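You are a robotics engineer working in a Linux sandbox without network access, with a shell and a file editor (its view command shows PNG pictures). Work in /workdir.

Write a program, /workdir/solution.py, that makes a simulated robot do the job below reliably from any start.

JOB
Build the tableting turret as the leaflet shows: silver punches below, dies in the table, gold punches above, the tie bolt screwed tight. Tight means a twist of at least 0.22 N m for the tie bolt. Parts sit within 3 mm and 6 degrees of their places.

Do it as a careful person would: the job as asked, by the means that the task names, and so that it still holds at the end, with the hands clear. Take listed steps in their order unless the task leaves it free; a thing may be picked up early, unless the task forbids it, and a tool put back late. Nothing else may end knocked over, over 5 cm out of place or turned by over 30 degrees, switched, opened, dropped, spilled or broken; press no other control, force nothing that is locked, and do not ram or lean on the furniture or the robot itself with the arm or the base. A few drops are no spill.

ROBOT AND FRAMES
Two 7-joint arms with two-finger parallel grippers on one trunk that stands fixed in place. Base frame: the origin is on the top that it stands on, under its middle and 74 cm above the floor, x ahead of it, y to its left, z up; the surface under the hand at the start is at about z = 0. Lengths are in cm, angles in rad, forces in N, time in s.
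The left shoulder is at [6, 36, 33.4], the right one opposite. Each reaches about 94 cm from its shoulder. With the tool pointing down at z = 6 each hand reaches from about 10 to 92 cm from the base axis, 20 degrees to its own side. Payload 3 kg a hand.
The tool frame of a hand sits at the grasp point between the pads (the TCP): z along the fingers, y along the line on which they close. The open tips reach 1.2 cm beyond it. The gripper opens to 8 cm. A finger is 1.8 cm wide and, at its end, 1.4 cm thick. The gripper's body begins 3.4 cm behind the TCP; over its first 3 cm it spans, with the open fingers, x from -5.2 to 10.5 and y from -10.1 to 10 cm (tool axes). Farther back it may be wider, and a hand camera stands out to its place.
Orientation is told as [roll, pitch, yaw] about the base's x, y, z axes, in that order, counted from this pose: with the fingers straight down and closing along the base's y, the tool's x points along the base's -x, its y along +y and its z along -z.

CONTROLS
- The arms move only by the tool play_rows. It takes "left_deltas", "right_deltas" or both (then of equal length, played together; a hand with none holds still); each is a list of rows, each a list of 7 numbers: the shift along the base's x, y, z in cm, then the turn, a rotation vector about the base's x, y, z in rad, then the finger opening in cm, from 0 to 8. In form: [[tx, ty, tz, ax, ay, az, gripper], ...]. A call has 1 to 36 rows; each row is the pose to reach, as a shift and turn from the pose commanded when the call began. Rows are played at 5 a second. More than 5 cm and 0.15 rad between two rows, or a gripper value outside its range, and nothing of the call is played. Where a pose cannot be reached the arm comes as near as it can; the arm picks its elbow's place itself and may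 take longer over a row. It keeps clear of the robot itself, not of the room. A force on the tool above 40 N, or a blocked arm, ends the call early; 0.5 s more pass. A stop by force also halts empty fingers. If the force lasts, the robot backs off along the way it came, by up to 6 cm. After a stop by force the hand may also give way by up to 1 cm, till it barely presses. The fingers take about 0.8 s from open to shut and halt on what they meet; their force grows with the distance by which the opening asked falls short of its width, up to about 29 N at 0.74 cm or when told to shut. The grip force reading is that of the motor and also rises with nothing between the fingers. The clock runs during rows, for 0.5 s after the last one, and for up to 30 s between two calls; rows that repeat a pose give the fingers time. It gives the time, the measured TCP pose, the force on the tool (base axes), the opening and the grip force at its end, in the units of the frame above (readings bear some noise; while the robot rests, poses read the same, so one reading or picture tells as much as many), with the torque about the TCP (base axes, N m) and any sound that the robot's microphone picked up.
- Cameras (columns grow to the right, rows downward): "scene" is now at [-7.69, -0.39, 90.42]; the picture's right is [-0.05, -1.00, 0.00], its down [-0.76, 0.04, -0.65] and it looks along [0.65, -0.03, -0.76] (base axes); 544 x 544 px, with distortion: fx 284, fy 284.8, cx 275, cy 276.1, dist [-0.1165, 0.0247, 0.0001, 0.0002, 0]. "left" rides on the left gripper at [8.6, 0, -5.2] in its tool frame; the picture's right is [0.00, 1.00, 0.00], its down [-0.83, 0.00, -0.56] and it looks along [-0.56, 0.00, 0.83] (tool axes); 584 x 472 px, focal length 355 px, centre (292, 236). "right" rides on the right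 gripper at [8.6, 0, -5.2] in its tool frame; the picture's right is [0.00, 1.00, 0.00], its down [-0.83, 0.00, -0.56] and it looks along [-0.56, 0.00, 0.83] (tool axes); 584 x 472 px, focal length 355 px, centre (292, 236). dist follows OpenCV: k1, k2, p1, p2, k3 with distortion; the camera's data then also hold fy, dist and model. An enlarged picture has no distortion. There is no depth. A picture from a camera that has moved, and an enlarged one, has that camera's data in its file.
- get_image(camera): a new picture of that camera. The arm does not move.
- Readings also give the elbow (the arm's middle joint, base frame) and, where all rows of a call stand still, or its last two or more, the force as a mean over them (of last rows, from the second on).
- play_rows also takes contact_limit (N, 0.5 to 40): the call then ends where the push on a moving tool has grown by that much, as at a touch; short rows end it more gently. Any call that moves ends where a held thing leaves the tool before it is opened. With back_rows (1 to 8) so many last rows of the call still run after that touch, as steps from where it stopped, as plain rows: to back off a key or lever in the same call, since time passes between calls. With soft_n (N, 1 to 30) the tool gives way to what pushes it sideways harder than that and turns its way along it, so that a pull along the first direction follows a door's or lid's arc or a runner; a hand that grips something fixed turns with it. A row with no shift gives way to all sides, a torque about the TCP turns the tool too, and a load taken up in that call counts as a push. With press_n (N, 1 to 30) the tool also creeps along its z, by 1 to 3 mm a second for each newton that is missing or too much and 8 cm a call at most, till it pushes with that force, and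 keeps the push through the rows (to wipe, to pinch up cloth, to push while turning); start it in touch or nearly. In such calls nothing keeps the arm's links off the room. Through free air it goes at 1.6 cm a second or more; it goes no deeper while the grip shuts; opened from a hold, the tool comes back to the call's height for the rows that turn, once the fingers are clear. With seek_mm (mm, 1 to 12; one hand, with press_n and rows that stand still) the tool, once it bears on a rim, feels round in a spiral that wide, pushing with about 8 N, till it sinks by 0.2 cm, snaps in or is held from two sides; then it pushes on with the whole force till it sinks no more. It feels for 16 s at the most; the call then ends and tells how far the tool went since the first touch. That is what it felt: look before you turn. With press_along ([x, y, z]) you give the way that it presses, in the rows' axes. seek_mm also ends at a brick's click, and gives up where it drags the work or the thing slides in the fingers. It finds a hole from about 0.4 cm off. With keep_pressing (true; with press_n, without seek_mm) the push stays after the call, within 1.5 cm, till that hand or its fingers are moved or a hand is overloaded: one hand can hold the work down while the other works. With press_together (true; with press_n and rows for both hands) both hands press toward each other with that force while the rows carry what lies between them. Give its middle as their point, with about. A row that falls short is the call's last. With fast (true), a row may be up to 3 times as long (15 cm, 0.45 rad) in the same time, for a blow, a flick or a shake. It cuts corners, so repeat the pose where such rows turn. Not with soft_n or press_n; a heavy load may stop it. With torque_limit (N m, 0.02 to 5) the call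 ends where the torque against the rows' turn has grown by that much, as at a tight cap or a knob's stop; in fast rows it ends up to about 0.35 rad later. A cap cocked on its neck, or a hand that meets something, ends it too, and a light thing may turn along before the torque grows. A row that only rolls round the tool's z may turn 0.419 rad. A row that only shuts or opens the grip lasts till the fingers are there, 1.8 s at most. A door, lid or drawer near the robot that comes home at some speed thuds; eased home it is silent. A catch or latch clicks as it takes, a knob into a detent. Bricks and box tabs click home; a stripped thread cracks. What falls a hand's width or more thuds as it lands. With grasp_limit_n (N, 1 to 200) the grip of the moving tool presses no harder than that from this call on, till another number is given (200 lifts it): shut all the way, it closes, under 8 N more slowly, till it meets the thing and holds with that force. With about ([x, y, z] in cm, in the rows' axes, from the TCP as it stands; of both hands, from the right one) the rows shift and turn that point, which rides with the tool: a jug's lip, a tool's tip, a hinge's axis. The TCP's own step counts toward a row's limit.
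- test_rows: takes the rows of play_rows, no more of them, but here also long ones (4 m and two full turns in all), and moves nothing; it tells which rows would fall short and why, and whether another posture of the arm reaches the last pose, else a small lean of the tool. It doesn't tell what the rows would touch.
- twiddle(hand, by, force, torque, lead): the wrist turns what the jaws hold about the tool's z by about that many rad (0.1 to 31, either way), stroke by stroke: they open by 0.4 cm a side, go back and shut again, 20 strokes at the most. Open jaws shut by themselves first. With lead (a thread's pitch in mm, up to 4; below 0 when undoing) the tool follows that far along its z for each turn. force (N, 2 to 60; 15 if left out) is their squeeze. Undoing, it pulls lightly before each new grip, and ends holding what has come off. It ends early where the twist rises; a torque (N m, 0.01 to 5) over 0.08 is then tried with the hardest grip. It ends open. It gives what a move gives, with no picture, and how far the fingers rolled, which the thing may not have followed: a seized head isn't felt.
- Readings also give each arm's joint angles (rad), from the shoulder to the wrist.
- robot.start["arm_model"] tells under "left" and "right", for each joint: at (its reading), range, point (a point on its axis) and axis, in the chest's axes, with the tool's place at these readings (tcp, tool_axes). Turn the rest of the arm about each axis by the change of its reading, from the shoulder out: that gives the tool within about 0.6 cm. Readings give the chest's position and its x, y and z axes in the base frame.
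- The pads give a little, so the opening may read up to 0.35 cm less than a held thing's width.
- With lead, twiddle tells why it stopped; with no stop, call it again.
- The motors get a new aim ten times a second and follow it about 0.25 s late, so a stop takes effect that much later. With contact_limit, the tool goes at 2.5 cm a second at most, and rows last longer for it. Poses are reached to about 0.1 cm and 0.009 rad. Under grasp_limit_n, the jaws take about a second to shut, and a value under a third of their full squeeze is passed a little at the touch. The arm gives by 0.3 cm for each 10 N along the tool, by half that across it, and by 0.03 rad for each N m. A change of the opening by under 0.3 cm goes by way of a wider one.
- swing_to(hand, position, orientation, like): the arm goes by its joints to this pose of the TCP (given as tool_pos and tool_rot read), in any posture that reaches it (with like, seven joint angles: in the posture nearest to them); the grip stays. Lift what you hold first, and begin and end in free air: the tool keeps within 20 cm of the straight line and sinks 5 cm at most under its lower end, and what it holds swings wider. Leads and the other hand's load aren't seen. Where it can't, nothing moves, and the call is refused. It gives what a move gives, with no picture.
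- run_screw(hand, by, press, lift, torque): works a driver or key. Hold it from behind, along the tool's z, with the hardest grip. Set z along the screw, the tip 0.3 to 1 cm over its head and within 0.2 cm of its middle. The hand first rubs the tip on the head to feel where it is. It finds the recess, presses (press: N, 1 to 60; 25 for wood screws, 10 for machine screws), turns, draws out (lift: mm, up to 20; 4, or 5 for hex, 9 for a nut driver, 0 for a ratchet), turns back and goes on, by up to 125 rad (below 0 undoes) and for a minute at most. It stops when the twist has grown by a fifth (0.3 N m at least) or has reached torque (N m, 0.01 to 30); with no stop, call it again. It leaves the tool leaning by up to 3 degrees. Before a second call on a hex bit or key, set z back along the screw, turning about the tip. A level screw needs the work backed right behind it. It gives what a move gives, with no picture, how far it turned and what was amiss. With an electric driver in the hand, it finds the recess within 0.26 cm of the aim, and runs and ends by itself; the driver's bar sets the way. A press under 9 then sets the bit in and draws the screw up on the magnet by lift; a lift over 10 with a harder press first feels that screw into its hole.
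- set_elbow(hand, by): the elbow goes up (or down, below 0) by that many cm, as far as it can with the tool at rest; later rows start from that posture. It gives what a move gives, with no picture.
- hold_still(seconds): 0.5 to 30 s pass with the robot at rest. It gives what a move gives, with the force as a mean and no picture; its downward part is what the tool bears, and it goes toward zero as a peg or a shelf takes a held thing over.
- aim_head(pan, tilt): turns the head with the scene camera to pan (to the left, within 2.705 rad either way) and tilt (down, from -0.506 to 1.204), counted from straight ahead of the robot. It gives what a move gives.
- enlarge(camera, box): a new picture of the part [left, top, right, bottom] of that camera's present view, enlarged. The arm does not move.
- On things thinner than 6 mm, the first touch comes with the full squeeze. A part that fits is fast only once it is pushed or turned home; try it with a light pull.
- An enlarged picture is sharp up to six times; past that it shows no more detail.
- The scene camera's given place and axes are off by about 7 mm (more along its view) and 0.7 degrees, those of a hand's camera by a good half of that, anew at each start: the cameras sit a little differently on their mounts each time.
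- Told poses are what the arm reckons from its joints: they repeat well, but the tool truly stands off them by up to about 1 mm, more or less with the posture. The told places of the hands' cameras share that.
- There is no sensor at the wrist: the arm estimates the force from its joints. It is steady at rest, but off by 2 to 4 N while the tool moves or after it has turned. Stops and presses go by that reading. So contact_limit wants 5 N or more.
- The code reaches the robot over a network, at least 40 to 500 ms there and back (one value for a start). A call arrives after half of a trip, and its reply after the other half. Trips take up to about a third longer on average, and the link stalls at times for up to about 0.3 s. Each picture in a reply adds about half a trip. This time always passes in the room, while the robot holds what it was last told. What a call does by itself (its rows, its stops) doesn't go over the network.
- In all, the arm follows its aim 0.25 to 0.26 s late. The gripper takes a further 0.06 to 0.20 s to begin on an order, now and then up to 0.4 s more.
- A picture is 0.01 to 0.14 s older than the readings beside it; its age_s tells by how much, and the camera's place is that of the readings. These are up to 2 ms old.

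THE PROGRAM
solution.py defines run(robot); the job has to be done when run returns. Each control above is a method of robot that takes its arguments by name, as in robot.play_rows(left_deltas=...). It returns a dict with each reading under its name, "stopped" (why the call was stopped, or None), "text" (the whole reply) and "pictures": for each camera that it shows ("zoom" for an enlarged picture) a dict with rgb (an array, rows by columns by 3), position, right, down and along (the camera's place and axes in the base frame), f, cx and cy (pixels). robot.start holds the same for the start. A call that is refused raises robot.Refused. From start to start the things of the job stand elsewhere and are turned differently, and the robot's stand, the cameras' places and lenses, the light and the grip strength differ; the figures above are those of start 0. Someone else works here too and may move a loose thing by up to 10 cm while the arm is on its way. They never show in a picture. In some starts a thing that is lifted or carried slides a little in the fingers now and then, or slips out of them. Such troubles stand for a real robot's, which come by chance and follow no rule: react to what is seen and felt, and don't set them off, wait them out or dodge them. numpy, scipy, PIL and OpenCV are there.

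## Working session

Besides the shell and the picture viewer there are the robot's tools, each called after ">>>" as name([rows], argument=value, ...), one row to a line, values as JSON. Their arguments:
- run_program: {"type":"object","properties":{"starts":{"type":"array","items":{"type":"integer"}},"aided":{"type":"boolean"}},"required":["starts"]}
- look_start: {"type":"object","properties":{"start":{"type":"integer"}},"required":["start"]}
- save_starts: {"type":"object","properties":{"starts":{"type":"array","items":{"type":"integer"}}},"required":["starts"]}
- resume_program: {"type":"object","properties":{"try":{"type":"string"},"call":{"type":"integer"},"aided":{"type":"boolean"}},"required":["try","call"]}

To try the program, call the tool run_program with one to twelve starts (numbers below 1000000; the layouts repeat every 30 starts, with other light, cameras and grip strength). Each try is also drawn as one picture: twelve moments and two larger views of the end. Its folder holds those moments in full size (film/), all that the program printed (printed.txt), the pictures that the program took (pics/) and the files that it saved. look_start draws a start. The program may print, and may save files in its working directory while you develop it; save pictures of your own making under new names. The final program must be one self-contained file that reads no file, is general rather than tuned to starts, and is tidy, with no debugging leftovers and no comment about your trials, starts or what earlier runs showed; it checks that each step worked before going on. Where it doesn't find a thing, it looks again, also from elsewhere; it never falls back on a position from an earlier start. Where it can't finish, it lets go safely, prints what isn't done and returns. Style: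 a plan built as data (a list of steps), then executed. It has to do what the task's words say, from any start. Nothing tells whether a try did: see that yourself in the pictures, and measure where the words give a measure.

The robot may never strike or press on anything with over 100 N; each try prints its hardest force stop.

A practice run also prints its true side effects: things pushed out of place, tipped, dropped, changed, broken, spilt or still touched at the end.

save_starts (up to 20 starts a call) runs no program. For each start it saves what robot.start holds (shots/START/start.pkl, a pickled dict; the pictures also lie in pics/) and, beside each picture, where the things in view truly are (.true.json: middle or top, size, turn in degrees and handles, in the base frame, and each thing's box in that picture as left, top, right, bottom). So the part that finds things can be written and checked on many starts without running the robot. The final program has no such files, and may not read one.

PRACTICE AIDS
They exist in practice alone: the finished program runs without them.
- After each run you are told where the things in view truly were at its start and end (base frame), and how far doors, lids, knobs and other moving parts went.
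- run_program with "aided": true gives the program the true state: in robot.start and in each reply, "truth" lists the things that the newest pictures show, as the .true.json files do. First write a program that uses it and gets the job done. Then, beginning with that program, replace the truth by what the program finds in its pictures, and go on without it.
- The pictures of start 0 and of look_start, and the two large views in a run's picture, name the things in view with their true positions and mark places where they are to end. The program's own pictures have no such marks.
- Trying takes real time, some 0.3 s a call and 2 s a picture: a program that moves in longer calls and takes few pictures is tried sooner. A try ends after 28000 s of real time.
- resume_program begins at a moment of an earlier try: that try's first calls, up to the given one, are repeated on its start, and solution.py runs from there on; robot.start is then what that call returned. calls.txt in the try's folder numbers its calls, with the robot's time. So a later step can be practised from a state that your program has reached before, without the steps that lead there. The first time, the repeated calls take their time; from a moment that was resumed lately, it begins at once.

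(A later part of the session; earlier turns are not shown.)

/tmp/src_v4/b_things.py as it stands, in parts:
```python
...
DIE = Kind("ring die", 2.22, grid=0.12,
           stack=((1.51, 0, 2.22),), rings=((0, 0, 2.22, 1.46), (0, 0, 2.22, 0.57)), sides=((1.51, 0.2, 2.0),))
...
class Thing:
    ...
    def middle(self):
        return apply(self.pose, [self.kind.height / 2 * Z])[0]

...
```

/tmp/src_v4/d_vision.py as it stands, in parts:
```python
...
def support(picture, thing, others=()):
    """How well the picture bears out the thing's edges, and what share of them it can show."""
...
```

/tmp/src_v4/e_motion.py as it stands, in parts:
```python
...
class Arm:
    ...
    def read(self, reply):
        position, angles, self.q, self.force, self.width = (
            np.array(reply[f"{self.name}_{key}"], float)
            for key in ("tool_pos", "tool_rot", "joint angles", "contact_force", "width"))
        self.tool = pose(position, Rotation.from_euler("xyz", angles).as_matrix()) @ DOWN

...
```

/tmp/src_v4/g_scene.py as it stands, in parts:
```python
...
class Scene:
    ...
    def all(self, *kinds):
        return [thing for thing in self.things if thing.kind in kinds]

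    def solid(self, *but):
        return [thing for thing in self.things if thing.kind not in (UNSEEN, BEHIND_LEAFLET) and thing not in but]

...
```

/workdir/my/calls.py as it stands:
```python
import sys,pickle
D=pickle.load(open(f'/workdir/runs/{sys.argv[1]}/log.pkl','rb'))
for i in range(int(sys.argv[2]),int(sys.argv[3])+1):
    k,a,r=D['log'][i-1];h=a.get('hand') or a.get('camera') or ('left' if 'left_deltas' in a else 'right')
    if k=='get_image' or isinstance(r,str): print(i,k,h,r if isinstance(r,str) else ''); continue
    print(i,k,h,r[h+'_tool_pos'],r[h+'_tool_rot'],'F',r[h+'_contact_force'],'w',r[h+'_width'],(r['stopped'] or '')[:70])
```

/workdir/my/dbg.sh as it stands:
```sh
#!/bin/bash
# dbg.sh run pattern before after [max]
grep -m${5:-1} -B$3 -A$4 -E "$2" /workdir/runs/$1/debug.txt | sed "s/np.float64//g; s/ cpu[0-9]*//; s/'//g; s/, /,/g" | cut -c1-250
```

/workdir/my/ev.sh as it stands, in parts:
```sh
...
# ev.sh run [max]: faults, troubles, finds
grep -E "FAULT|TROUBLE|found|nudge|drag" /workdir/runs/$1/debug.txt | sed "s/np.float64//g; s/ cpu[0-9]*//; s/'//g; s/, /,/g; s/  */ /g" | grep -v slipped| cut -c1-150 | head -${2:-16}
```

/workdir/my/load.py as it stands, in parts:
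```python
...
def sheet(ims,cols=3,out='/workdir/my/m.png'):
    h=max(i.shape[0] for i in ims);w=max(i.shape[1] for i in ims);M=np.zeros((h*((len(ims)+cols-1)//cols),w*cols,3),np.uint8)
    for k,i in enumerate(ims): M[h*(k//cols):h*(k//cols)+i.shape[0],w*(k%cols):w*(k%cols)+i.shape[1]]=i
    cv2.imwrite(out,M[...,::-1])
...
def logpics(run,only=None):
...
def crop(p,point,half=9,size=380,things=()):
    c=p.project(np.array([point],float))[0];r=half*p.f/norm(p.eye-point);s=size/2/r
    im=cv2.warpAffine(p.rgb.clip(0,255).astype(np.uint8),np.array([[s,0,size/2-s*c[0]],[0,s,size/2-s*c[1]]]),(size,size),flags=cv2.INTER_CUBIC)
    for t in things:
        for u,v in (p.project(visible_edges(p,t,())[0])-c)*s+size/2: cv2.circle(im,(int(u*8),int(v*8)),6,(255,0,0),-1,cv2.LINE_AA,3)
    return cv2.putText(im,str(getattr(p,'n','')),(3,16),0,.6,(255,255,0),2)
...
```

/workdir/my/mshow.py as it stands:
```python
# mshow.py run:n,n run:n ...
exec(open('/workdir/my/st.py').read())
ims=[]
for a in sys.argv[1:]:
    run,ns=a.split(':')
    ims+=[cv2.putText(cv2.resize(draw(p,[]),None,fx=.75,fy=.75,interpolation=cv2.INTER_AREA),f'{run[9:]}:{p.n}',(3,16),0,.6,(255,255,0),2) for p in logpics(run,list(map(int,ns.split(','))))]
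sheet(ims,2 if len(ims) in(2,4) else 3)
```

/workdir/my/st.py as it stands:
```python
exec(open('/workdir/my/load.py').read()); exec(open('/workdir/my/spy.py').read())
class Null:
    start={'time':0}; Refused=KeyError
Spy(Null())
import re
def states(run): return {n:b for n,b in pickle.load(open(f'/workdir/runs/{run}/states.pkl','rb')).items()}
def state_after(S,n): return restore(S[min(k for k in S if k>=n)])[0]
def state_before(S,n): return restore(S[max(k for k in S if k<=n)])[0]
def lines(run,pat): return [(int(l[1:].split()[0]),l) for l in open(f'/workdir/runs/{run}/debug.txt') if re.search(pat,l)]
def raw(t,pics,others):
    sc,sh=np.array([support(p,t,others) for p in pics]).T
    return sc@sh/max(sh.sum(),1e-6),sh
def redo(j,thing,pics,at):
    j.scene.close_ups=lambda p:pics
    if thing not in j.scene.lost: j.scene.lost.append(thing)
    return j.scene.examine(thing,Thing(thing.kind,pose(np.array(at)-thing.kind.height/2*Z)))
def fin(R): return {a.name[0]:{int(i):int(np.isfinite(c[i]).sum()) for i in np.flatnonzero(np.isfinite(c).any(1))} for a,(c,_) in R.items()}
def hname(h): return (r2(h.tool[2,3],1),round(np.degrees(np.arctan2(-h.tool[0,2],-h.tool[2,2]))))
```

```bash
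cd /workdir; my/dbg.sh 029_start41 "STEP bring" 0 75 | cut -c1-190
```

```text
[40 85s] STEP bring the turret base within reach 
[40 85s] site [-7.0,4.0,0.0] 11.06 [] 2
[40 85s] site [-8.0,1.0,0.0] 11.49 [] 2
[40 85s] site [-9.0,-2.0,0.0] 13.36 [] 1
[40 85s] site [-8.5,7.0,0.0] 14.37 [] 2
[40 85s] site [-5.5,7.0,0.0] 15.46 [] 2
[40 85s] site [-9.5,-5.0,0.0] 16.73 [] 0
[40 85s] take turret base [81.9,5.1,6.6] left cost 0.67 w 3.0 tilt 15
[42 117s]    seen 0.96 moved [-0.05,-0.02,-0.0] (off,[-0.02,0.13,-0.03],tilt,0,yaw,(0.2))
[45 122s]    shut 2.98 err [0.03,-0.1,-0.01] F [-1.7,-3.3,0.4]
[46 123s]    drag [-9.5,-5.0]
[51 132s]    seen 0.96 moved [0.48,0.2,-0.0] (off,[-0.35,0.01,-0.03],tilt,0,yaw,(-0.2))
[51 132s] STEP lay out the parts within reach 
[51 132s] STEP fit lower punch 1 of 4 
[51 132s] take lower punch [55.9,-17.9,7.5] left cost 0.61 w 1.1 tilt 0
[53 143s]    seen 0.88 moved [-0.02,0.01,-0.0] (off,[0.05,0.11,-0.03],tilt,0)
[56 149s]    shut 1.08 err [-0.04,-0.0,0.03] F [-1.8,0.5,-1.4]
[57 151s]    put [76.8,0.9,1.2] cost 0.45
[60 154s]    held (off,[-0.02,0.1,-0.1],tilt,2) grip 0.18 0.86 0.05 w 1.08
[60 154s]    host 0.81 0.16 moved [-0.58,0.58,-0.0] (off,[-5.04,-1.41,-0.03],tilt,0,yaw,(-1.4))
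[60 154s] TROUBLE the turret base is not where it should be 
[61 157s]    put [77.2,40.0,0.0] cost 0.32
[62 159s]     # swing_to [heard: thud,stopped (left hand): the held thing left the tool; the commanded pose is now the measured one]
[62 159s] TROUBLE the lower punch slipped out of the left hand 
[68 169s]    examined [73.0,0.8,6.6] [([77.6,3.0,6.6],0,1.01),([73.7,6.8,6.6],0,0.42),([73.0,1.3,6.6],0,0.25)]
[68 169s]    found turret base [77.58,3.02,6.57] lean 0.0 False (off,[0.08,0.22,-0.03],tilt,0,yaw,(-0.3))
[73 179s]    examined [78.4,7.0,6.7] [([71.4,3.7,9.3],19,0.45),([71.4,3.7,9.3],19,0.45),([76.4,5.4,9.9],15,0.41)]
[83 208s]    examined [66.5,6.3,1.1] [([66.5,5.5,1.1],92,0.85),([66.5,5.5,1.2],92,0.81),([66.5,5.5,1.2],92,0.81)]
[83 208s]    found lower punch [66.47,5.54,1.07] lean 91.78 False (off,[-0.03,0.14,-0.03],tilt,92)
[83 208s] site [-4.5,-7.5,0.0] 17.99 [lower punch,ring die] 0
[83 208s] site [-3.5,-10.5,0.0] 20.07 [lower punch,ring die] 0
[83 208s] site [0.5,9.0,0.0] 20.08 [lower punch] 2
[83 208s] site [-6.5,-10.0,0.0] 20.93 [lower punch,ring die] 0
[83 208s] site [-3.5,-13.5,0.0] 22.95 [lower punch,ring die] 0
[83 208s] site [-6.5,-13.0,0.0] 23.53 [lower punch,ring die] 0
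[83 208s] site [-9.5,-12.0,0.0] 24.31 [lower punch,ring die] 0
[83 208s] site [-5.5,-16.0,0.0] 25.92 [lower punch,die table,ring die] 0
[83 208s] site [-0.5,12.0,0.0] 26.26 [lower punch] 2
[83 208s] site [-9.0,-15.0,0.0] 26.49 [lower punch,ring die] 0
[83 208s] site [-0.5,-12.5,0.0] 27.15 [lower punch,ring die] 0
[83 208s] site [-1.5,-16.0,0.0] 28.09 [lower punch,die table,ring die] 0
[83 208s] site [-2.5,15.0,0.0] 29.4 [lower punch] 2
[83 208s] site [-10.0,-18.0,0.0] 29.59 [lower punch,ring die] 0
[83 208s] site [-3.5,-18.5,0.0] 30.7 [lower punch,die table,ring die] 0
[83 208s] site [0.5,15.0,0.0] 32.19 [lower punch] 2
[83 208s] take die table [72.7,-14.5,3.8] left cost 1.19 w 3.0 tilt 15
[85 241s]    seen 0.96 moved [-0.07,-0.02,0.0] (off,[-0.01,0.14,-0.05],tilt,0,yaw,(0.4))
[88 246s]    shut 2.98 err [-0.03,0.01,-0.01] F [-0.6,-0.3,-1.4]
[89 248s]    put [75.2,44.0,0.0] cost 0.41
[92 254s]    held (off,[0.06,0.01,0.03],tilt,0,yaw,(-0.2)) grip 0.14 0.98 0.0 w 2.98
[94 259s]    lowered; left 0.01 err [0.05,-0.03] F [-1.8,-2.0,-3.8]
[97 263s]    seen 0.99 moved [0.03,0.12,0.0] (off,[0.0,0.12,-0.05],tilt,0,yaw,(0.5))
[97 263s] take turret base [77.6,3.0,6.6] left cost 0.28 w 3.0 tilt 0
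[99 267s]    seen 0.98 moved [0.0,-0.07,-0.0] (off,[0.08,0.14,-0.03],tilt,0,yaw,(-0.3))
[102 273s]    shut 2.98 err [-0.02,-0.02,0.02] F [-0.8,-0.5,2.7]
[103 274s]    drag [-4.5,-7.5]
[108 282s]    seen 0.97 moved [0.02,0.07,-0.0] (off,[0.04,0.12,-0.03],tilt,0,yaw,(-0.1))
[108 282s] take ring die [88.3,-6.3,1.1] right cost 6.97 w 3.0 tilt 37
[113 299s]    seen 1.0 moved [-0.04,0.04,-0.0] (off,[-0.04,0.17,0.01],tilt,0)
[115 301s] TROUBLE the right hand did not get to the ring die 
[121 313s]    examined [88.3,-6.2,1.1] [([88.3,-6.2,1.1],0,1.04),([88.3,-6.2,1.0],1,0.99),([88.3,-6.2,1.0],1,0.99)]
[121 313s]    found ring die [88.28,-6.22,1.11] lean 0.0 False (off,[-0.02,0.18,0.01],tilt,0)
[121 313s] take ring die [88.3,-6.2,1.1] right cost 6.49 w 3.0 tilt 37
[125 330s]    seen 1.0 moved [-0.03,-0.05,-0.0] (off,[-0.04,0.12,0.01],tilt,0)
[128 335s]    shut 2.94 err [-0.0,0.01,0.0] F [1.2,0.3,-1.6]
[129 336s]    put [47.2,-44.0,0.0] cost 0.8
[133 343s]    held (off,[0.03,0.09,0.04],tilt,0) grip 0.22 0.99 0.02 w 2.94
[135 348s]    lowered; left -0.0 err [-0.02,0.01] F [-0.6,-1.4,0.0]
[138 351s]    seen 1.0 moved [0.1,0.08,0.0] (off,[0.07,0.08,0.01],tilt,0)
[138 351s] STEP fit lower punch 1 of 4 
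[138 351s] take lower punch [54.8,-12.5,7.5] right cost 0.76 w 1.1 tilt 0
[141 358s]    seen 0.94 moved [-0.05,-0.02,-0.0] (off,[-0.04,0.09,-0.03],tilt,0)
[144 363s]    shut 1.08 err [-0.0,0.06,0.0] F [-0.4,0.0,0.1]
[145 364s]    put [77.0,-4.2,1.2] cost 0.53
[148 368s]    held (off,[0.04,0.1,0.07],tilt,0) grip 0.13 0.95 0.0 w 1.08
[148 368s]    host 0.8 1.0 moved [-0.08,0.06,-0.0] (off,[-0.04,0.18,-0.03],tilt,0,yaw,(0.2))
```

```bash
cd /workdir; export OMP_NUM_THREADS=1 OPENBLAS_NUM_THREADS=1; python my/mshow.py 029_start30:221,230,236; python my/calls.py 029_start30 222 235; grep -h -A6 "take tie bolt" runs/02[4-9]*/debug.txt | grep -E "take tie|held" | sed "s/np.float64//g; s/ cpu[0-9]*//; s/'//g; s/, /,/g" | cut -c1-110 | paste - - | cut -c1-220 | head -40
```

```text
222 play_rows left [57.68, -2.12, 5.89] [0.0, 0.143, 0.752] F [-1.3, -1.5, 3.0] w 2.18 
223 play_rows left [57.19, -2.5, 1.95] [0.0, 0.143, 0.752] F [-0.9, 1.2, 0.3] w 2.18 
224 play_rows left [57.2, -2.49, 1.96] [-0.002, 0.143, 0.752] F [-0.3, 1.2, 0.7] w 0.66 
225 play_rows left [57.21, -2.46, 4.93] [0.0, 0.145, 0.752] F [0.8, 0.9, 0.4] w 0.66 
226 swing_to left [57.17, -2.49, 11.93] [-0.002, 0.145, 0.752] F [-1.2, 1.4, -1.3] w 0.66 
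227 swing_to left [61.76, -2.43, 25.92] [-0.028, -0.26, 0.002] F [0.0, 0.4, -3.0] w 0.66 
228 swing_to left [66.74, -3.3, 57.23] [-0.114, -0.838, -0.979] F [2.7, -0.2, -5.7] w 0.66 
229 swing_to left [72.09, -2.28, 36.45] [-0.002, -1.312, -1.634] F [4.7, -1.6, -7.1] w 0.66 
230 get_image left 
231 play_rows left [72.06, -2.19, 35.07] [-0.009, -1.31, -1.626] F [5.2, -1.8, -6.4] w 0.66 
232 play_rows left [72.03, -2.33, 33.46] [-0.007, -1.31, -1.626] F [0.9, 0.3, 0.4] w 0.66 stopped in row 12 (left hand): the force on the tool changed by as muc
233 play_rows left [72.3, -0.8, 25.46] [0.004, -1.227, -1.632] F [0.4, 1.4, 1.9] w 0.66 
234 play_rows left [72.32, -0.75, 25.41] [-0.002, -1.232, -1.628] F [-1.0, -0.2, -1.4] w 2.18 
235 play_rows left [72.64, 5.62, 27.83] [0.0, -1.223, -1.628] F [0.5, -0.3, -1.4] w 2.16 
[294 693s] take tie bolt [31.5,-40.9,1.4] right cost 2.11 w 3.5 tilt 60	[304 714s]    held (off,[0.23,0.06,-0.07],tilt,0) grip 0.34 0.87 0.02 w 3.51
[272 598s] take tie bolt [48.0,-29.8,1.2] right cost 3.35 w 0.8 tilt 120	[283 620s]    held (off,[-0.05,-0.01,-0.0],tilt,84) grip 0.56 0.59 0.07 w 0.67
[288 628s] take tie bolt [53.1,-35.7,1.2] right cost 1.2 w 3.5 tilt 75	[299 651s]    held (off,[-0.07,-0.07,0.06],tilt,1) grip 0.49 0.82 0.05 w 3.48
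[254 600s] take tie bolt [30.1,-8.3,1.2] right cost 6.65 w 0.8 tilt 120	[269 640s]    held (off,[0.05,0.09,-0.0],tilt,83) grip 0.31 0.81 0.09 w 0.62
[274 648s] take tie bolt [50.8,-45.8,1.2] right cost 1.3 w 3.5 tilt 75	[284 671s]    held (off,[-0.01,0.01,-0.03],tilt,0) grip 0.22 0.85 0.01 w 3.51
[234 464s] take tie bolt [58.6,-7.5,1.3] left cost 4.36 w 0.8 tilt 75	[245 484s]    held (off,[-0.14,-0.03,0.14],tilt,83) grip 0.72 0.54 0.09 w 0.65
[250 491s] take tie bolt [50.9,30.2,1.2] left cost 1.11 w 3.5 tilt 75	[259 507s]    held (off,[-0.06,-0.11,0.06],tilt,1) grip 0.12 0.82 0.0 w 3.54
[224 475s] take tie bolt [54.2,-1.5,1.2] left cost 7.21 w 0.8 tilt 120	[238 504s]    held (off,[0.07,-0.06,-0.03],tilt,83) grip 0.54 0.81 0.57 w 0.61
[243 512s] take tie bolt [77.5,18.3,1.2] left cost 2.85 w 0.8 tilt 75	[254 531s]    held (off,[-0.07,0.04,0.07],tilt,0) grip 0.51 0.7 0.14 w 0.68
[291 698s] take tie bolt [45.7,0.8,1.2] left cost 8.09 w 0.8 tilt 105	[306 733s]    held (off,[0.42,-0.2,1.07],tilt,100) grip 0.47 0.46 0.19 w 0.65
[311 741s] take tie bolt [22.8,-17.7,1.2] right cost 3.93 w 0.8 tilt 75	[325 771s]    held (off,[-0.04,-0.0,0.23],tilt,0) grip 0.17 0.5 0.0 w 0.68
[223 455s] take tie bolt [59.0,33.2,1.2] left cost 1.35 w 3.5 tilt 75	[258 517s] take tie bolt [77.5,-17.4,1.2] right cost 1.17 w 3.5 tilt 60
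[385 852s] take tie bolt [55.7,36.4,1.2] left cost 1.18 w 3.5 tilt 75	[396 871s]    held (off,[0.09,0.05,0.18],tilt,1) grip 0.59 0.81 0.1 w 3.53
[398 873s]    held (off,[0.15,0.27,-0.18],tilt,2) grip 0.06 0.78 -0.0 w 3.53	[416 935s] take tie bolt [73.5,21.9,1.2] left cost 1.21 w 3.5 tilt 75
[425 952s]    held (off,[-0.01,0.04,0.21],tilt,1) grip 0.22 0.82 0.12 w 3.5	[217 415s] take tie bolt [55.2,-4.3,1.3] left cost 2.41 w 0.8 tilt 75
[230 442s]    held (off,[-0.03,-0.23,0.21],tilt,10) grip 0.57 0.5 0.03 w 0.66	[216 462s] take tie bolt [58.1,18.3,1.2] left cost 7.03 w 0.8 tilt 120
[226 483s]    held (off,[-0.13,0.05,0.19],tilt,87) grip 0.77 0.79 0.29 w 0.64	[228 485s]    held (off,[-0.07,0.12,-0.05],tilt,83) grip 0.05 0.82 -0.0 w 0.64
[233 494s] take tie bolt [51.2,29.6,1.2] left cost 1.4 w 3.5 tilt 75	[244 517s]    held (off,[0.01,0.0,-0.02],tilt,0) grip 0.45 0.82 0.05 w 3.48
[280 666s] take tie bolt [38.6,-38.1,1.2] left cost 3.2 w 0.8 tilt 75	[292 692s]    held (off,[0.02,0.04,0.11],tilt,0) grip 0.09 0.75 -0.03 w 0.66
[210 448s] take tie bolt [55.6,8.4,1.2] left cost 5.79 w 0.8 tilt 105	[223 478s]    held (off,[-0.01,0.04,0.08],tilt,83) grip 0.3 0.78 0.26 w 0.63
[228 488s] take tie bolt [52.5,29.7,1.2] left cost 1.19 w 3.5 tilt 75	[239 511s]    held (off,[-0.03,0.02,0.08],tilt,1) grip 0.1 0.75 0.01 w 3.46
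```

View /workdir/my/m.png

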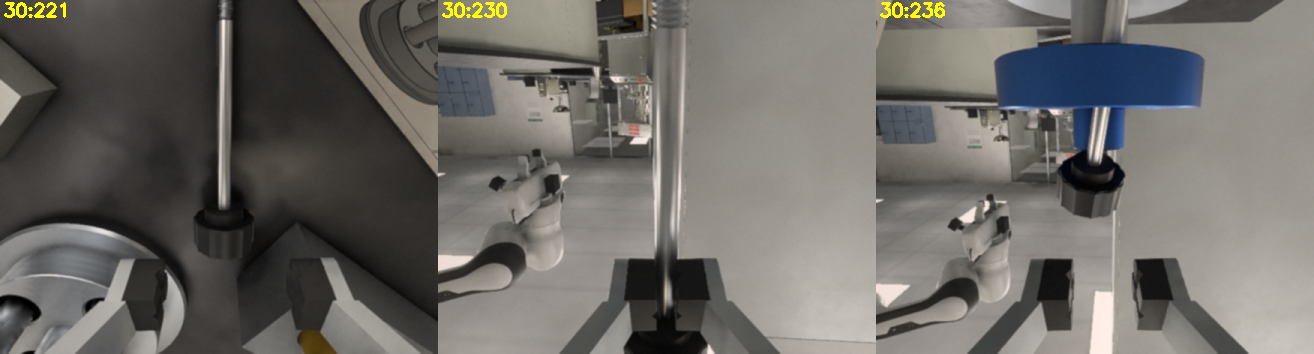

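```bash
cd /workdir; export OMP_NUM_THREADS=1 OPENBLAS_NUM_THREADS=1; my/dbg.sh 029_start48 "slipped" 3 22 | cut -c1-200; cat my/seeks.py; cat my/mcshow.py | head -30
```

```text
[141 300s]    shut 2.91 err [0.0,0.02,0.03] F [0.7,-0.9,-0.5]
[142 301s]    put [76.0,-3.4,13.2] cost 0.8
[143 303s]     # swing_to [stopped (right hand): the held thing left the tool; the commanded pose is now the measured one]
[143 303s] TROUBLE the ring die slipped out of the right hand 
[149 313s]    examined [72.9,-26.3,1.1] []
[156 328s]    examined [70.1,-33.8,1.9] [([70.1,-33.4,1.9],90,0.63),([69.9,-33.0,1.3],82,0.61),([68.7,-30.7,2.4],102,0.6)]
[161 339s]    examined [69.2,-30.7,1.9] [([68.7,-30.5,2.4],105,0.63),([68.8,-30.6,2.1],102,0.58),([68.9,-30.5,1.9],90,0.5)]
[168 354s]    examined [60.1,-33.1,4.5] [([64.7,-34.8,4.2],99,0.45),([65.0,-34.9,4.5],90,0.44),([61.6,-35.0,4.5],90,0.37)]
[175 371s]    examined [65.5,-14.5,4.5] [([62.2,-15.1,5.0],88,0.87),([62.4,-15.1,4.7],88,0.84),([62.5,-15.1,4.5],90,0.83)]
[175 371s]    found ring die [62.25,-15.08,4.98] lean 88.23 False (off,[-7.65,17.72,2.78],tilt,68)
[180 390s]    host 1.0 0.94 moved [0.02,0.03,-0.0] (off,[-0.09,-0.05,-0.01],tilt,0,yaw,(0.3))
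[180 390s]    rest lower punch 0.88 moved [0.01,-0.0,-0.01] (off,[-0.06,-0.08,-0.03],tilt,0)
[180 390s]    rest lower punch 0.91 moved [0.01,0.03,-0.01] (off,[-0.05,-0.12,-0.03],tilt,0)
[180 390s]    rest lower punch 0.87 moved [-0.01,-0.01,-0.0] (off,[-0.02,-0.07,-0.03],tilt,0)
[180 390s]    rest lower punch 0.97 moved [-0.03,-0.02,-0.0] (off,[-0.01,-0.11,-0.03],tilt,0)
[180 390s]    rest die table 0.94 moved [0.01,-0.0,-0.03] (off,[-0.09,-0.05,-0.01],tilt,0,yaw,(0.3))
[180 390s] STEP fit ring die 1 of 4 
[180 390s] take ring die [52.8,-32.2,1.1] right cost 1.72 w 3.0 tilt 15
[182 396s]    seen 0.99 moved [0.12,0.06,-0.0] (off,[0.07,-0.19,0.01],tilt,0)
[185 401s]    shut 2.92 err [0.0,-0.04,0.02] F [-1.2,1.5,-0.1]
[186 402s]    put [76.0,-3.3,13.2] cost 1.09
[189 406s]    held (off,[0.06,-0.09,-0.03],tilt,0) grip 0.2 0.87 -0.08 w 2.92
[189 406s]    host 0.61 0.98 moved [0.1,-0.07,0.0] (off,[0.01,-0.12,-0.01],tilt,0,yaw,(-1.1))
[192 412s]    lowered; left 0.03 err [0.05,0.04] F [-0.4,0.8,-0.5]
[195 415s]    host 1.0 0.98 moved [-0.06,0.03,0.0] (off,[-0.05,-0.19,-0.01],tilt,0,yaw,(0.1))
[195 415s]    rest ring die 0.98 moved [0.02,-0.01,-0.02] (off,[0.01,-0.23,0.03],tilt,0)
import sys,re,glob,collections
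C=collections.defaultdict(list)
for r in sys.argv[1:]:
    k=None;cur=None
    for l in open(r+'/debug.txt'):
        m=re.search(r'\] take (\w+ \w+)',l)
        if m: k=m[1]
        if '   put ' in l: cur=[r[5:]];C[k].append(cur)
        m=re.search(r'lowered; left (\S+)',l)
        if m and cur: cur.append(float(m[1]))
for k,v in C.items(): print(k,len(v),[x for x in v if len(x)>2])
exec(open('/workdir/my/st.py').read())
ims=[]
for f in sys.argv[1:]:
  for b in pickle.load(open(f'/tmp/mc{f}.pkl','rb')):
    j,t=restore(b);g=np.stack(np.meshgrid(np.linspace(24,-24,200),np.linspace(24,-24,200),[0],indexing='ij'),-1)[:,:,0]+t.middle*[1,1,0];im=np.full((200,200,3),40,np.uint8)
    for z in(.3,.9,2.5,5,12,20):
        for o in j.things: im[o.distance(g+z*Z)<0.05]=(255,0,0) if o is t else (90+8*z,)*3
    im[0]=im[:,0]=(0,0,255);ims.append(cv2.putText(im,f'{len(ims)} {t.middle[0]:.0f},{t.middle[1]:.0f}',(3,14),0,.45,(255,255,0)))
sheet(ims,6)
```

```bash
cd /workdir; my/dbg.sh 029_start41 "STEP fit lower punch 4" 0 12 | cut -c1-200; ls runs/029_start41/pics | tail -3
```

```text
[183 428s] STEP fit lower punch 4 of 4 
[183 428s]    drag nudge [66.98,11.22,0.0] [0.97,-0.26,0.0] 4.0 0.17
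[196 455s]    examined [66.5,5.5,1.1] [([68.0,4.8,1.1],92,0.8),([67.9,5.0,1.4],94,0.74),([67.9,5.0,1.4],94,0.74)]
[196 455s]    found lower punch [68.04,4.83,1.06] lean 91.78 False (off,[-0.16,0.33,0.06],tilt,92)
[196 455s]    drag nudge [72.69,6.49,0.0] [-0.26,0.97,0.0] 4.0 0.23
[209 483s]    examined [68.0,4.8,1.1] [([67.3,5.4,1.1],92,0.76),([67.2,5.5,0.6],92,0.74),([67.1,5.3,0.7],95,0.72)]
[216 499s]    found lower punch [67.28,5.36,1.07] lean 91.78 False (off,[-0.12,-0.04,0.07],tilt,92)
[216 499s]    drag nudge [71.14,8.25,0.0] [-0.5,0.87,0.0] 4.0 0.12
[229 525s]    examined [67.3,5.4,1.1] [([66.0,6.9,1.0],97,0.74),([65.9,6.1,1.1],92,0.68),([66.2,6.8,0.8],91,0.66)]
[232 533s]    found lower punch [66.0,6.86,0.96] lean 97.09 False (off,[-0.3,0.76,-0.04],tilt,92)
[232 533s] TROUBLE no lower punch can be taken to its seat 
[237 543s]    examined [66.0,6.9,1.0] [([65.6,6.6,2.4],102,0.71),([65.4,5.8,1.0],92,0.65),([67.0,3.0,1.1],92,0.51)]
[241 552s]    found lower punch [65.55,6.65,2.36] lean 101.84 False (off,[-0.75,0.55,1.36],tilt,92)
296_left.png
298_left.json
298_left.png
```

```bash
cd /workdir; export OMP_NUM_THREADS=1 OPENBLAS_NUM_THREADS=1; python - <<'E'
exec(open('/workdir/my/st.py').read())
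P=logpics('029_start48',range(149,177)); print([p.n for p in P])
ims=[crop(p,[69.9,-32.8,2.2],7,320) for p in P if p.n in (154,156,159,161)]
ims+=[crop(p,[62.2,-15.1,5],7,320) for p in P if p.n in (173,175)]
P=logpics('029_start41',range(78,84)); print([p.n for p in P])
ims+=[crop(p,[66.5,5.5,1],16,320) for p in P[-2:]]
sheet(ims,4)
E
```

```text
[149, 151, 153, 156, 158, 161, 163, 165, 168, 170, 172, 175]
[79, 81, 83]
```

View /workdir/my/m.png

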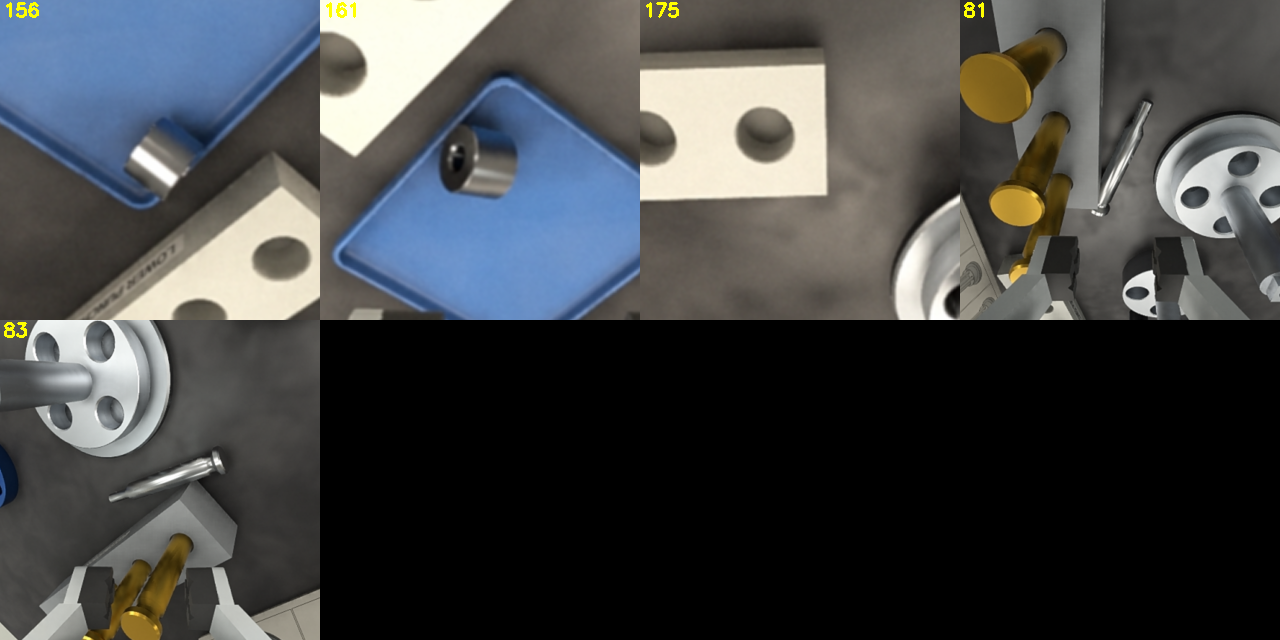

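```bash
cd /workdir; export OMP_NUM_THREADS=1 OPENBLAS_NUM_THREADS=1; ls runs | awk -F_ '{print $1}' | uniq -c | tr '\n' ' '; echo; for r in runs/01[5-9]* runs/02[3-6]* runs/029*; do n=$(cat $r/debug.txt $r/printed.txt 2>/dev/null | grep -c "held thing left"); t=$(cat $r/debug.txt 2>/dev/null| grep -c "] take"); echo -n "$(basename $r | sed s/_start/:/) $n/$t; "; done; echo; for r in runs/02[3-6]* runs/029*; do grep -B8 -m3 "held thing left" $r/debug.txt | grep -E "\] take" | sed "s|^|$(basename $r) |; s/ cpu[0-9]*//" | cut -c1-120; grep -A14 "held thing left" $r/debug.txt | grep -m1 found | sed "s/np.float64//g; s/ cpu[0-9]*//" | cut -c1-130; done
```

```text
      1 002       1 004       1 005       1 006       2 007       6 008       1 009       1 010       1 011       1 012       2 013       1 014       1 015       1 016       6 017       7 018       4 019       1 020       1 021       1 022      12 023       1 024       4 025       4 026       3 027       3 028       8 029 
015:1 0/0; 016:1 0/0; 017:0 0/0; 017:10 0/0; 017:13 0/0; 017:2 0/0; 017:24 0/0; 017:28 0/0; 018:10 0/0; 018:11 0/0; 018:28 0/0; 018:3 0/0; 018:4 0/0; 018:6 0/0; 018:8 0/0; 019:13 0/15; 019:2 0/15; 019:7 0/16; 019:9 1/1; 023:0 0/2; 023:1 1/7; 023:10 0/7; 023:14 0/3; 023:20 0/2; 023:24 0/7; 023:27 0/22; 023:28 0/18; 023:3 0/19; 023:4 1/1; 023:8 1/1; 023:9 1/1; 024:13 0/0; 025:1 0/15; 025:10 0/16; 025:38 0/8; 025:56 0/9; 026:47 0/18; 026:59 0/18; 026:68 0/17; 026:86 0/16; 029:30 0/12; 029:33 0/18; 029:34 0/10; 029:41 1/9; 029:44 0/18; 029:48 1/17; 029:54 0/14; 029:57 0/16; 
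023_start1 [139 297s] take ring die [40.1, 2.6, 1.1] left cost 2.08 w 3.0 tilt 15
023_start4 [40 86s] take turret base [74.6, -3.0, 6.6] left cost 0.43 w 3.0 tilt 0
023_start8 [40 81s] take turret base [75.5, -0.4, 6.6] left cost 0.38 w 3.0 tilt 0
023_start9 [40 84s] take turret base [82.5, -1.5, 6.6] left cost 0.99 w 3.0 tilt 30
029_start41 [51 132s] take lower punch [55.9, -17.9, 7.5] left cost 0.61 w 1.1 tilt 0
[68 169s]    found turret base [77.58, 3.02, 6.57] lean 0.0 False ('off', [0.08, 0.22, -0.03], 'tilt', 0, 'yaw', (-0.3))
029_start48 [135 286s] take ring die [70.2, -34.5, 1.5] right cost 1.23 w 3.0 tilt 0
[175 371s]    found ring die [62.25, -15.08, 4.98] lean 88.23 False ('off', [-7.65, 17.72, 2.78], 'tilt', 68)
```

```bash
cd /workdir; for r in runs/02[3-6]* runs/029*; do grep -h -E "slipped|not where|did not" $r/printed.txt | sort | uniq -c | sed "s|^ *|$(basename $r) |" | cut -c1-130; done; for s in 44 33; do my/dbg.sh 029_start$s "slipped" 4 0 | cut -c1-160;  grep -A14 slipped runs/029_start$s/debug.txt | grep -m1 found | cut -c1-100; done; cat my/slides.py; cat my/mc.py
```

```text
023_start0 1 bring the turret base within reach: the turret base did not come up
023_start0 1 bring the turret base within reach: the turret base is not where it was
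023_start1 1 fit ring die 2 of 4: the ring die slipped out of the left hand
023_start10 1 fit ring die 2 of 4: the ring die is not where it was
023_start14 3 bring the turret base within reach: the turret base did not come up
023_start20 1 bring the turret base within reach: the turret base did not come up
023_start24 1 fit ring die 2 of 4: the ring die did not come to rest at its place
023_start27 1 bring the turret base within reach: the turret base did not come up
023_start27 3 fit the die table: the die table did not go in
023_start27 6 fit the tie bolt: the tie bolt did not go in
023_start28 2 bring the turret base within reach: the turret base did not come up
023_start3 1 bring the turret base within reach: the turret base did not come up
023_start3 1 fit upper punch 1 of 4: the upper punch did not come to rest at its place
023_start4 1 bring the turret base within reach: the turret base did not come up
023_start8 1 bring the turret base within reach: the turret base did not come up
023_start9 1 bring the turret base within reach: the turret base did not come up
025_start38 1 fit lower punch 4 of 4: the lower punch is not where it should be
026_start47 1 fit ring die 3 of 4: the ring die did not go in
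026_start68 1 screw the tie bolt tight: the punch guide is not where it should be
026_start86 1 screw the tie bolt tight: the punch guide is not where it should be
029_start33 1 fit upper punch 3 of 4: the upper punch slipped out of the right hand
029_start34 6 fit the die table: the right hand did not get to the die table
029_start41 1 fit lower punch 1 of 4: the turret base is not where it should be
029_start41 1 free the hands: the lower punch slipped out of the left hand
029_start41 1 lay out the parts within reach: the right hand did not get to the ring die
029_start44 1 fit ring die 1 of 4: the fingers did not close on the ring die
029_start44 1 fit ring die 1 of 4: the ring die slipped out of the left hand
029_start48 1 fit ring die 1 of 4: the ring die slipped out of the right hand
029_start48 6 fit ring die 4 of 4: the ring die is not where it should be
[130 293s] STEP fit ring die 1 of 4 
[130 293s] take ring die [47.4,25.0,1.1] left cost 1.83 w 3.0 tilt 0
[133 303s]    seen 0.97 moved [-0.11,-0.04,-0.0] (off,[-0.17,0.11,0.01],tilt,0)
[136 308s]    shut 2.91 err [-0.01,0.02,-0.0] F [0.1,-0.5,0.6]
[137 310s] TROUBLE the ring die slipped out of the left hand 
[143 318s cpu163]    found ring die [47.25, 25.08, 1.11] lean 0.0 False ('off', [-0.05, 0.08, 0.01],
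[292 730s] STEP fit upper punch 3 of 4 
[292 730s] take upper punch [67.0,20.7,7.5] right cost 1.27 w 2.5 tilt 15
[295 736s]    seen 0.92 moved [0.13,-0.0,-0.0] (off,[0.03,0.08,-0.03],tilt,0)
[298 742s]    shut 2.46 err [0.0,0.04,0.04] F [-0.6,1.4,0.0]
[299 743s] TROUBLE the upper punch slipped out of the right hand 
[306 756s cpu189]    found upper punch [66.99, 20.66, 7.47] lean 0.0 True ('off', [-0.01, 0.16, -0.0
# lists changes of the held part's true pose in the tool frame, call by call
exec(open('/workdir/my/load.py').read())
for run in sys.argv[1:]:
    D=pickle.load(open(f'{run}/log.pkl','rb'));last={};G=[];nh=0
    for i,(k,a,r) in enumerate(D['log']):
        if k=='get_image' or isinstance(r,str) or not r.get('truth'): continue
        for h in('left','right'):
            if r[h+'_grip_force']<10 or k=='twiddle': last.pop(h,None); continue
            T=toolof(r,h)
            if r[h+'_width']<.3:
                if h in last: print(' ',i+1,k,'LOST',last.pop(h)[0],'t',r['time'])
                continue
            c=[t for t in r['truth'] if t['name'] in KN and (h not in last or t['name']==last[h][0])]
            if not c: continue
            t=min(c,key=lambda t:norm(apply(inv(T),[t['centre']])[0]-last[h][1]) if h in last else norm((t['centre']-T[:3,3])*[1,1,.3]))
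            p=apply(inv(T),[t['centre']])[0];G.append(r[h+'_grip_force']);nh+=h not in last
            if h in last and norm(p-last[h][1])>.22 and 'seek_mm' not in a and 'contact_limit' not in a: print(' ',i+1,k,t['name'],'t',r['time'],'moved in tool',(p-last[h][1]).round(2),'at',p.round(1),'tilt',last[h][2],t['tilt'],'up',T[2,:3].round(2),'w',r[h+'_width'])
            last[h]=(t['name'],p,t['tilt'])
    print(run,'grip',np.median(G) if G else 0,'holds',nh)
exec(open('/workdir/my/st.py').read())
DEBUG=lambda *a:None
class Got(Exception): pass
def mv(s,t,g,p): raise Got(('seat' if p.host is s.base else 'relay') if t is PART else 'other')
def fi(s,o): raise Got('nudge')
Job.move=mv;Arm.fingers=fi
rng=np.random.default_rng(int(sys.argv[1]));N=int(sys.argv[2]);R=[]
for run in sys.argv[3:]:
    S=states(run)
    for kind,pat in ((LOWER,'lower punch 4'),(DIE,'ring die 4'),(BOLT,'the tie bolt'),(UPPER,'upper punch 4')):
        n=lines(run,'STEP fit '+pat)[0][0];out=[]
        while len(out)<N:
            j=state_after(S,n);PART=t=j.loose(kind)[0];t.place=None
            c=(t.middle+rng.uniform(.2,1)*(j.base.middle-t.middle)+rng.normal(0,8,3))*[1,1,0]
            t.pose=pose(c)@turn(rng.uniform(0,6.3)*Z)@lying(kind)
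            if clearance(t,j.things)<0 or not 0<c[0]<100: continue
            t0=time.time();b=io.BytesIO();Keeper(b).dump((j,t))
            try: j.advance(kind);r='NONE';R.append(zlib.compress(b.getvalue()))
            except Got as g: r=str(g)
            out.append(f'{r}@{norm((t.middle-j.base.middle)[:2]):.0f}({time.time()-t0:.0f}s)')
        print(run[9:],kind.name,*out,flush=True)
pickle.dump(R,open(f'/tmp/mc{sys.argv[1]}.pkl','wb'))
```

```bash
cd /workdir; export OMP_NUM_THREADS=1 OPENBLAS_NUM_THREADS=1; cat my/reex.py; python - <<'E'
exec(open('/workdir/my/st.py').read())
run='029_start48';S=states(run);j=state_after(S,180)
P=logpics(run,(172,175))
t=[d for d in j.scene.all(DIE) if abs(d.middle[0]-62.25)<1][0]
print([support(p,t,j.scene.solid(t)) for p in P])
ims=[crop(p,t.middle,4,320,th) for p in P for th in ((),[t])]
sheet(ims,4)
E
```

```text
# re-runs every examine of some runs with the present code
exec(open('/workdir/my/st.py').read())
DEBUG=lambda *a:None
for a in sys.argv[1:]:
    run,top=(a+':9999').split(':')[:2];S=states(run);P=None
    for n,l in lines(run,'examined'):
        if n>int(top): break
        at=eval(re.search(r'examined (\[.*?\])',l)[1]);P=logpics(run,range(n-9,n+1))[-2:];j=state_before(S,n-1)
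        if not j.scene.lost: continue
        t=j.scene.lost[0];j.scene.close_ups=lambda p:P
        lead=t if norm(t.middle-at)<.2 else Thing(t.kind,pose(np.array(at)-t.kind.height/2*Z))
        f=j.scene.examine(t,lead);print(run[9:],n,t.kind.name,r2(at,0),'->',r2(f.middle,1),round(np.degrees(lean(f.pose))),r2(f.support),SPY.true(f,(P[0].truth or [])+(P[1].truth or [])) if f.support>.5 else '',flush=True)
[(0.8652531599552207, np.float64(1.0)), (0.8686092561672348, np.float64(1.0))]
```

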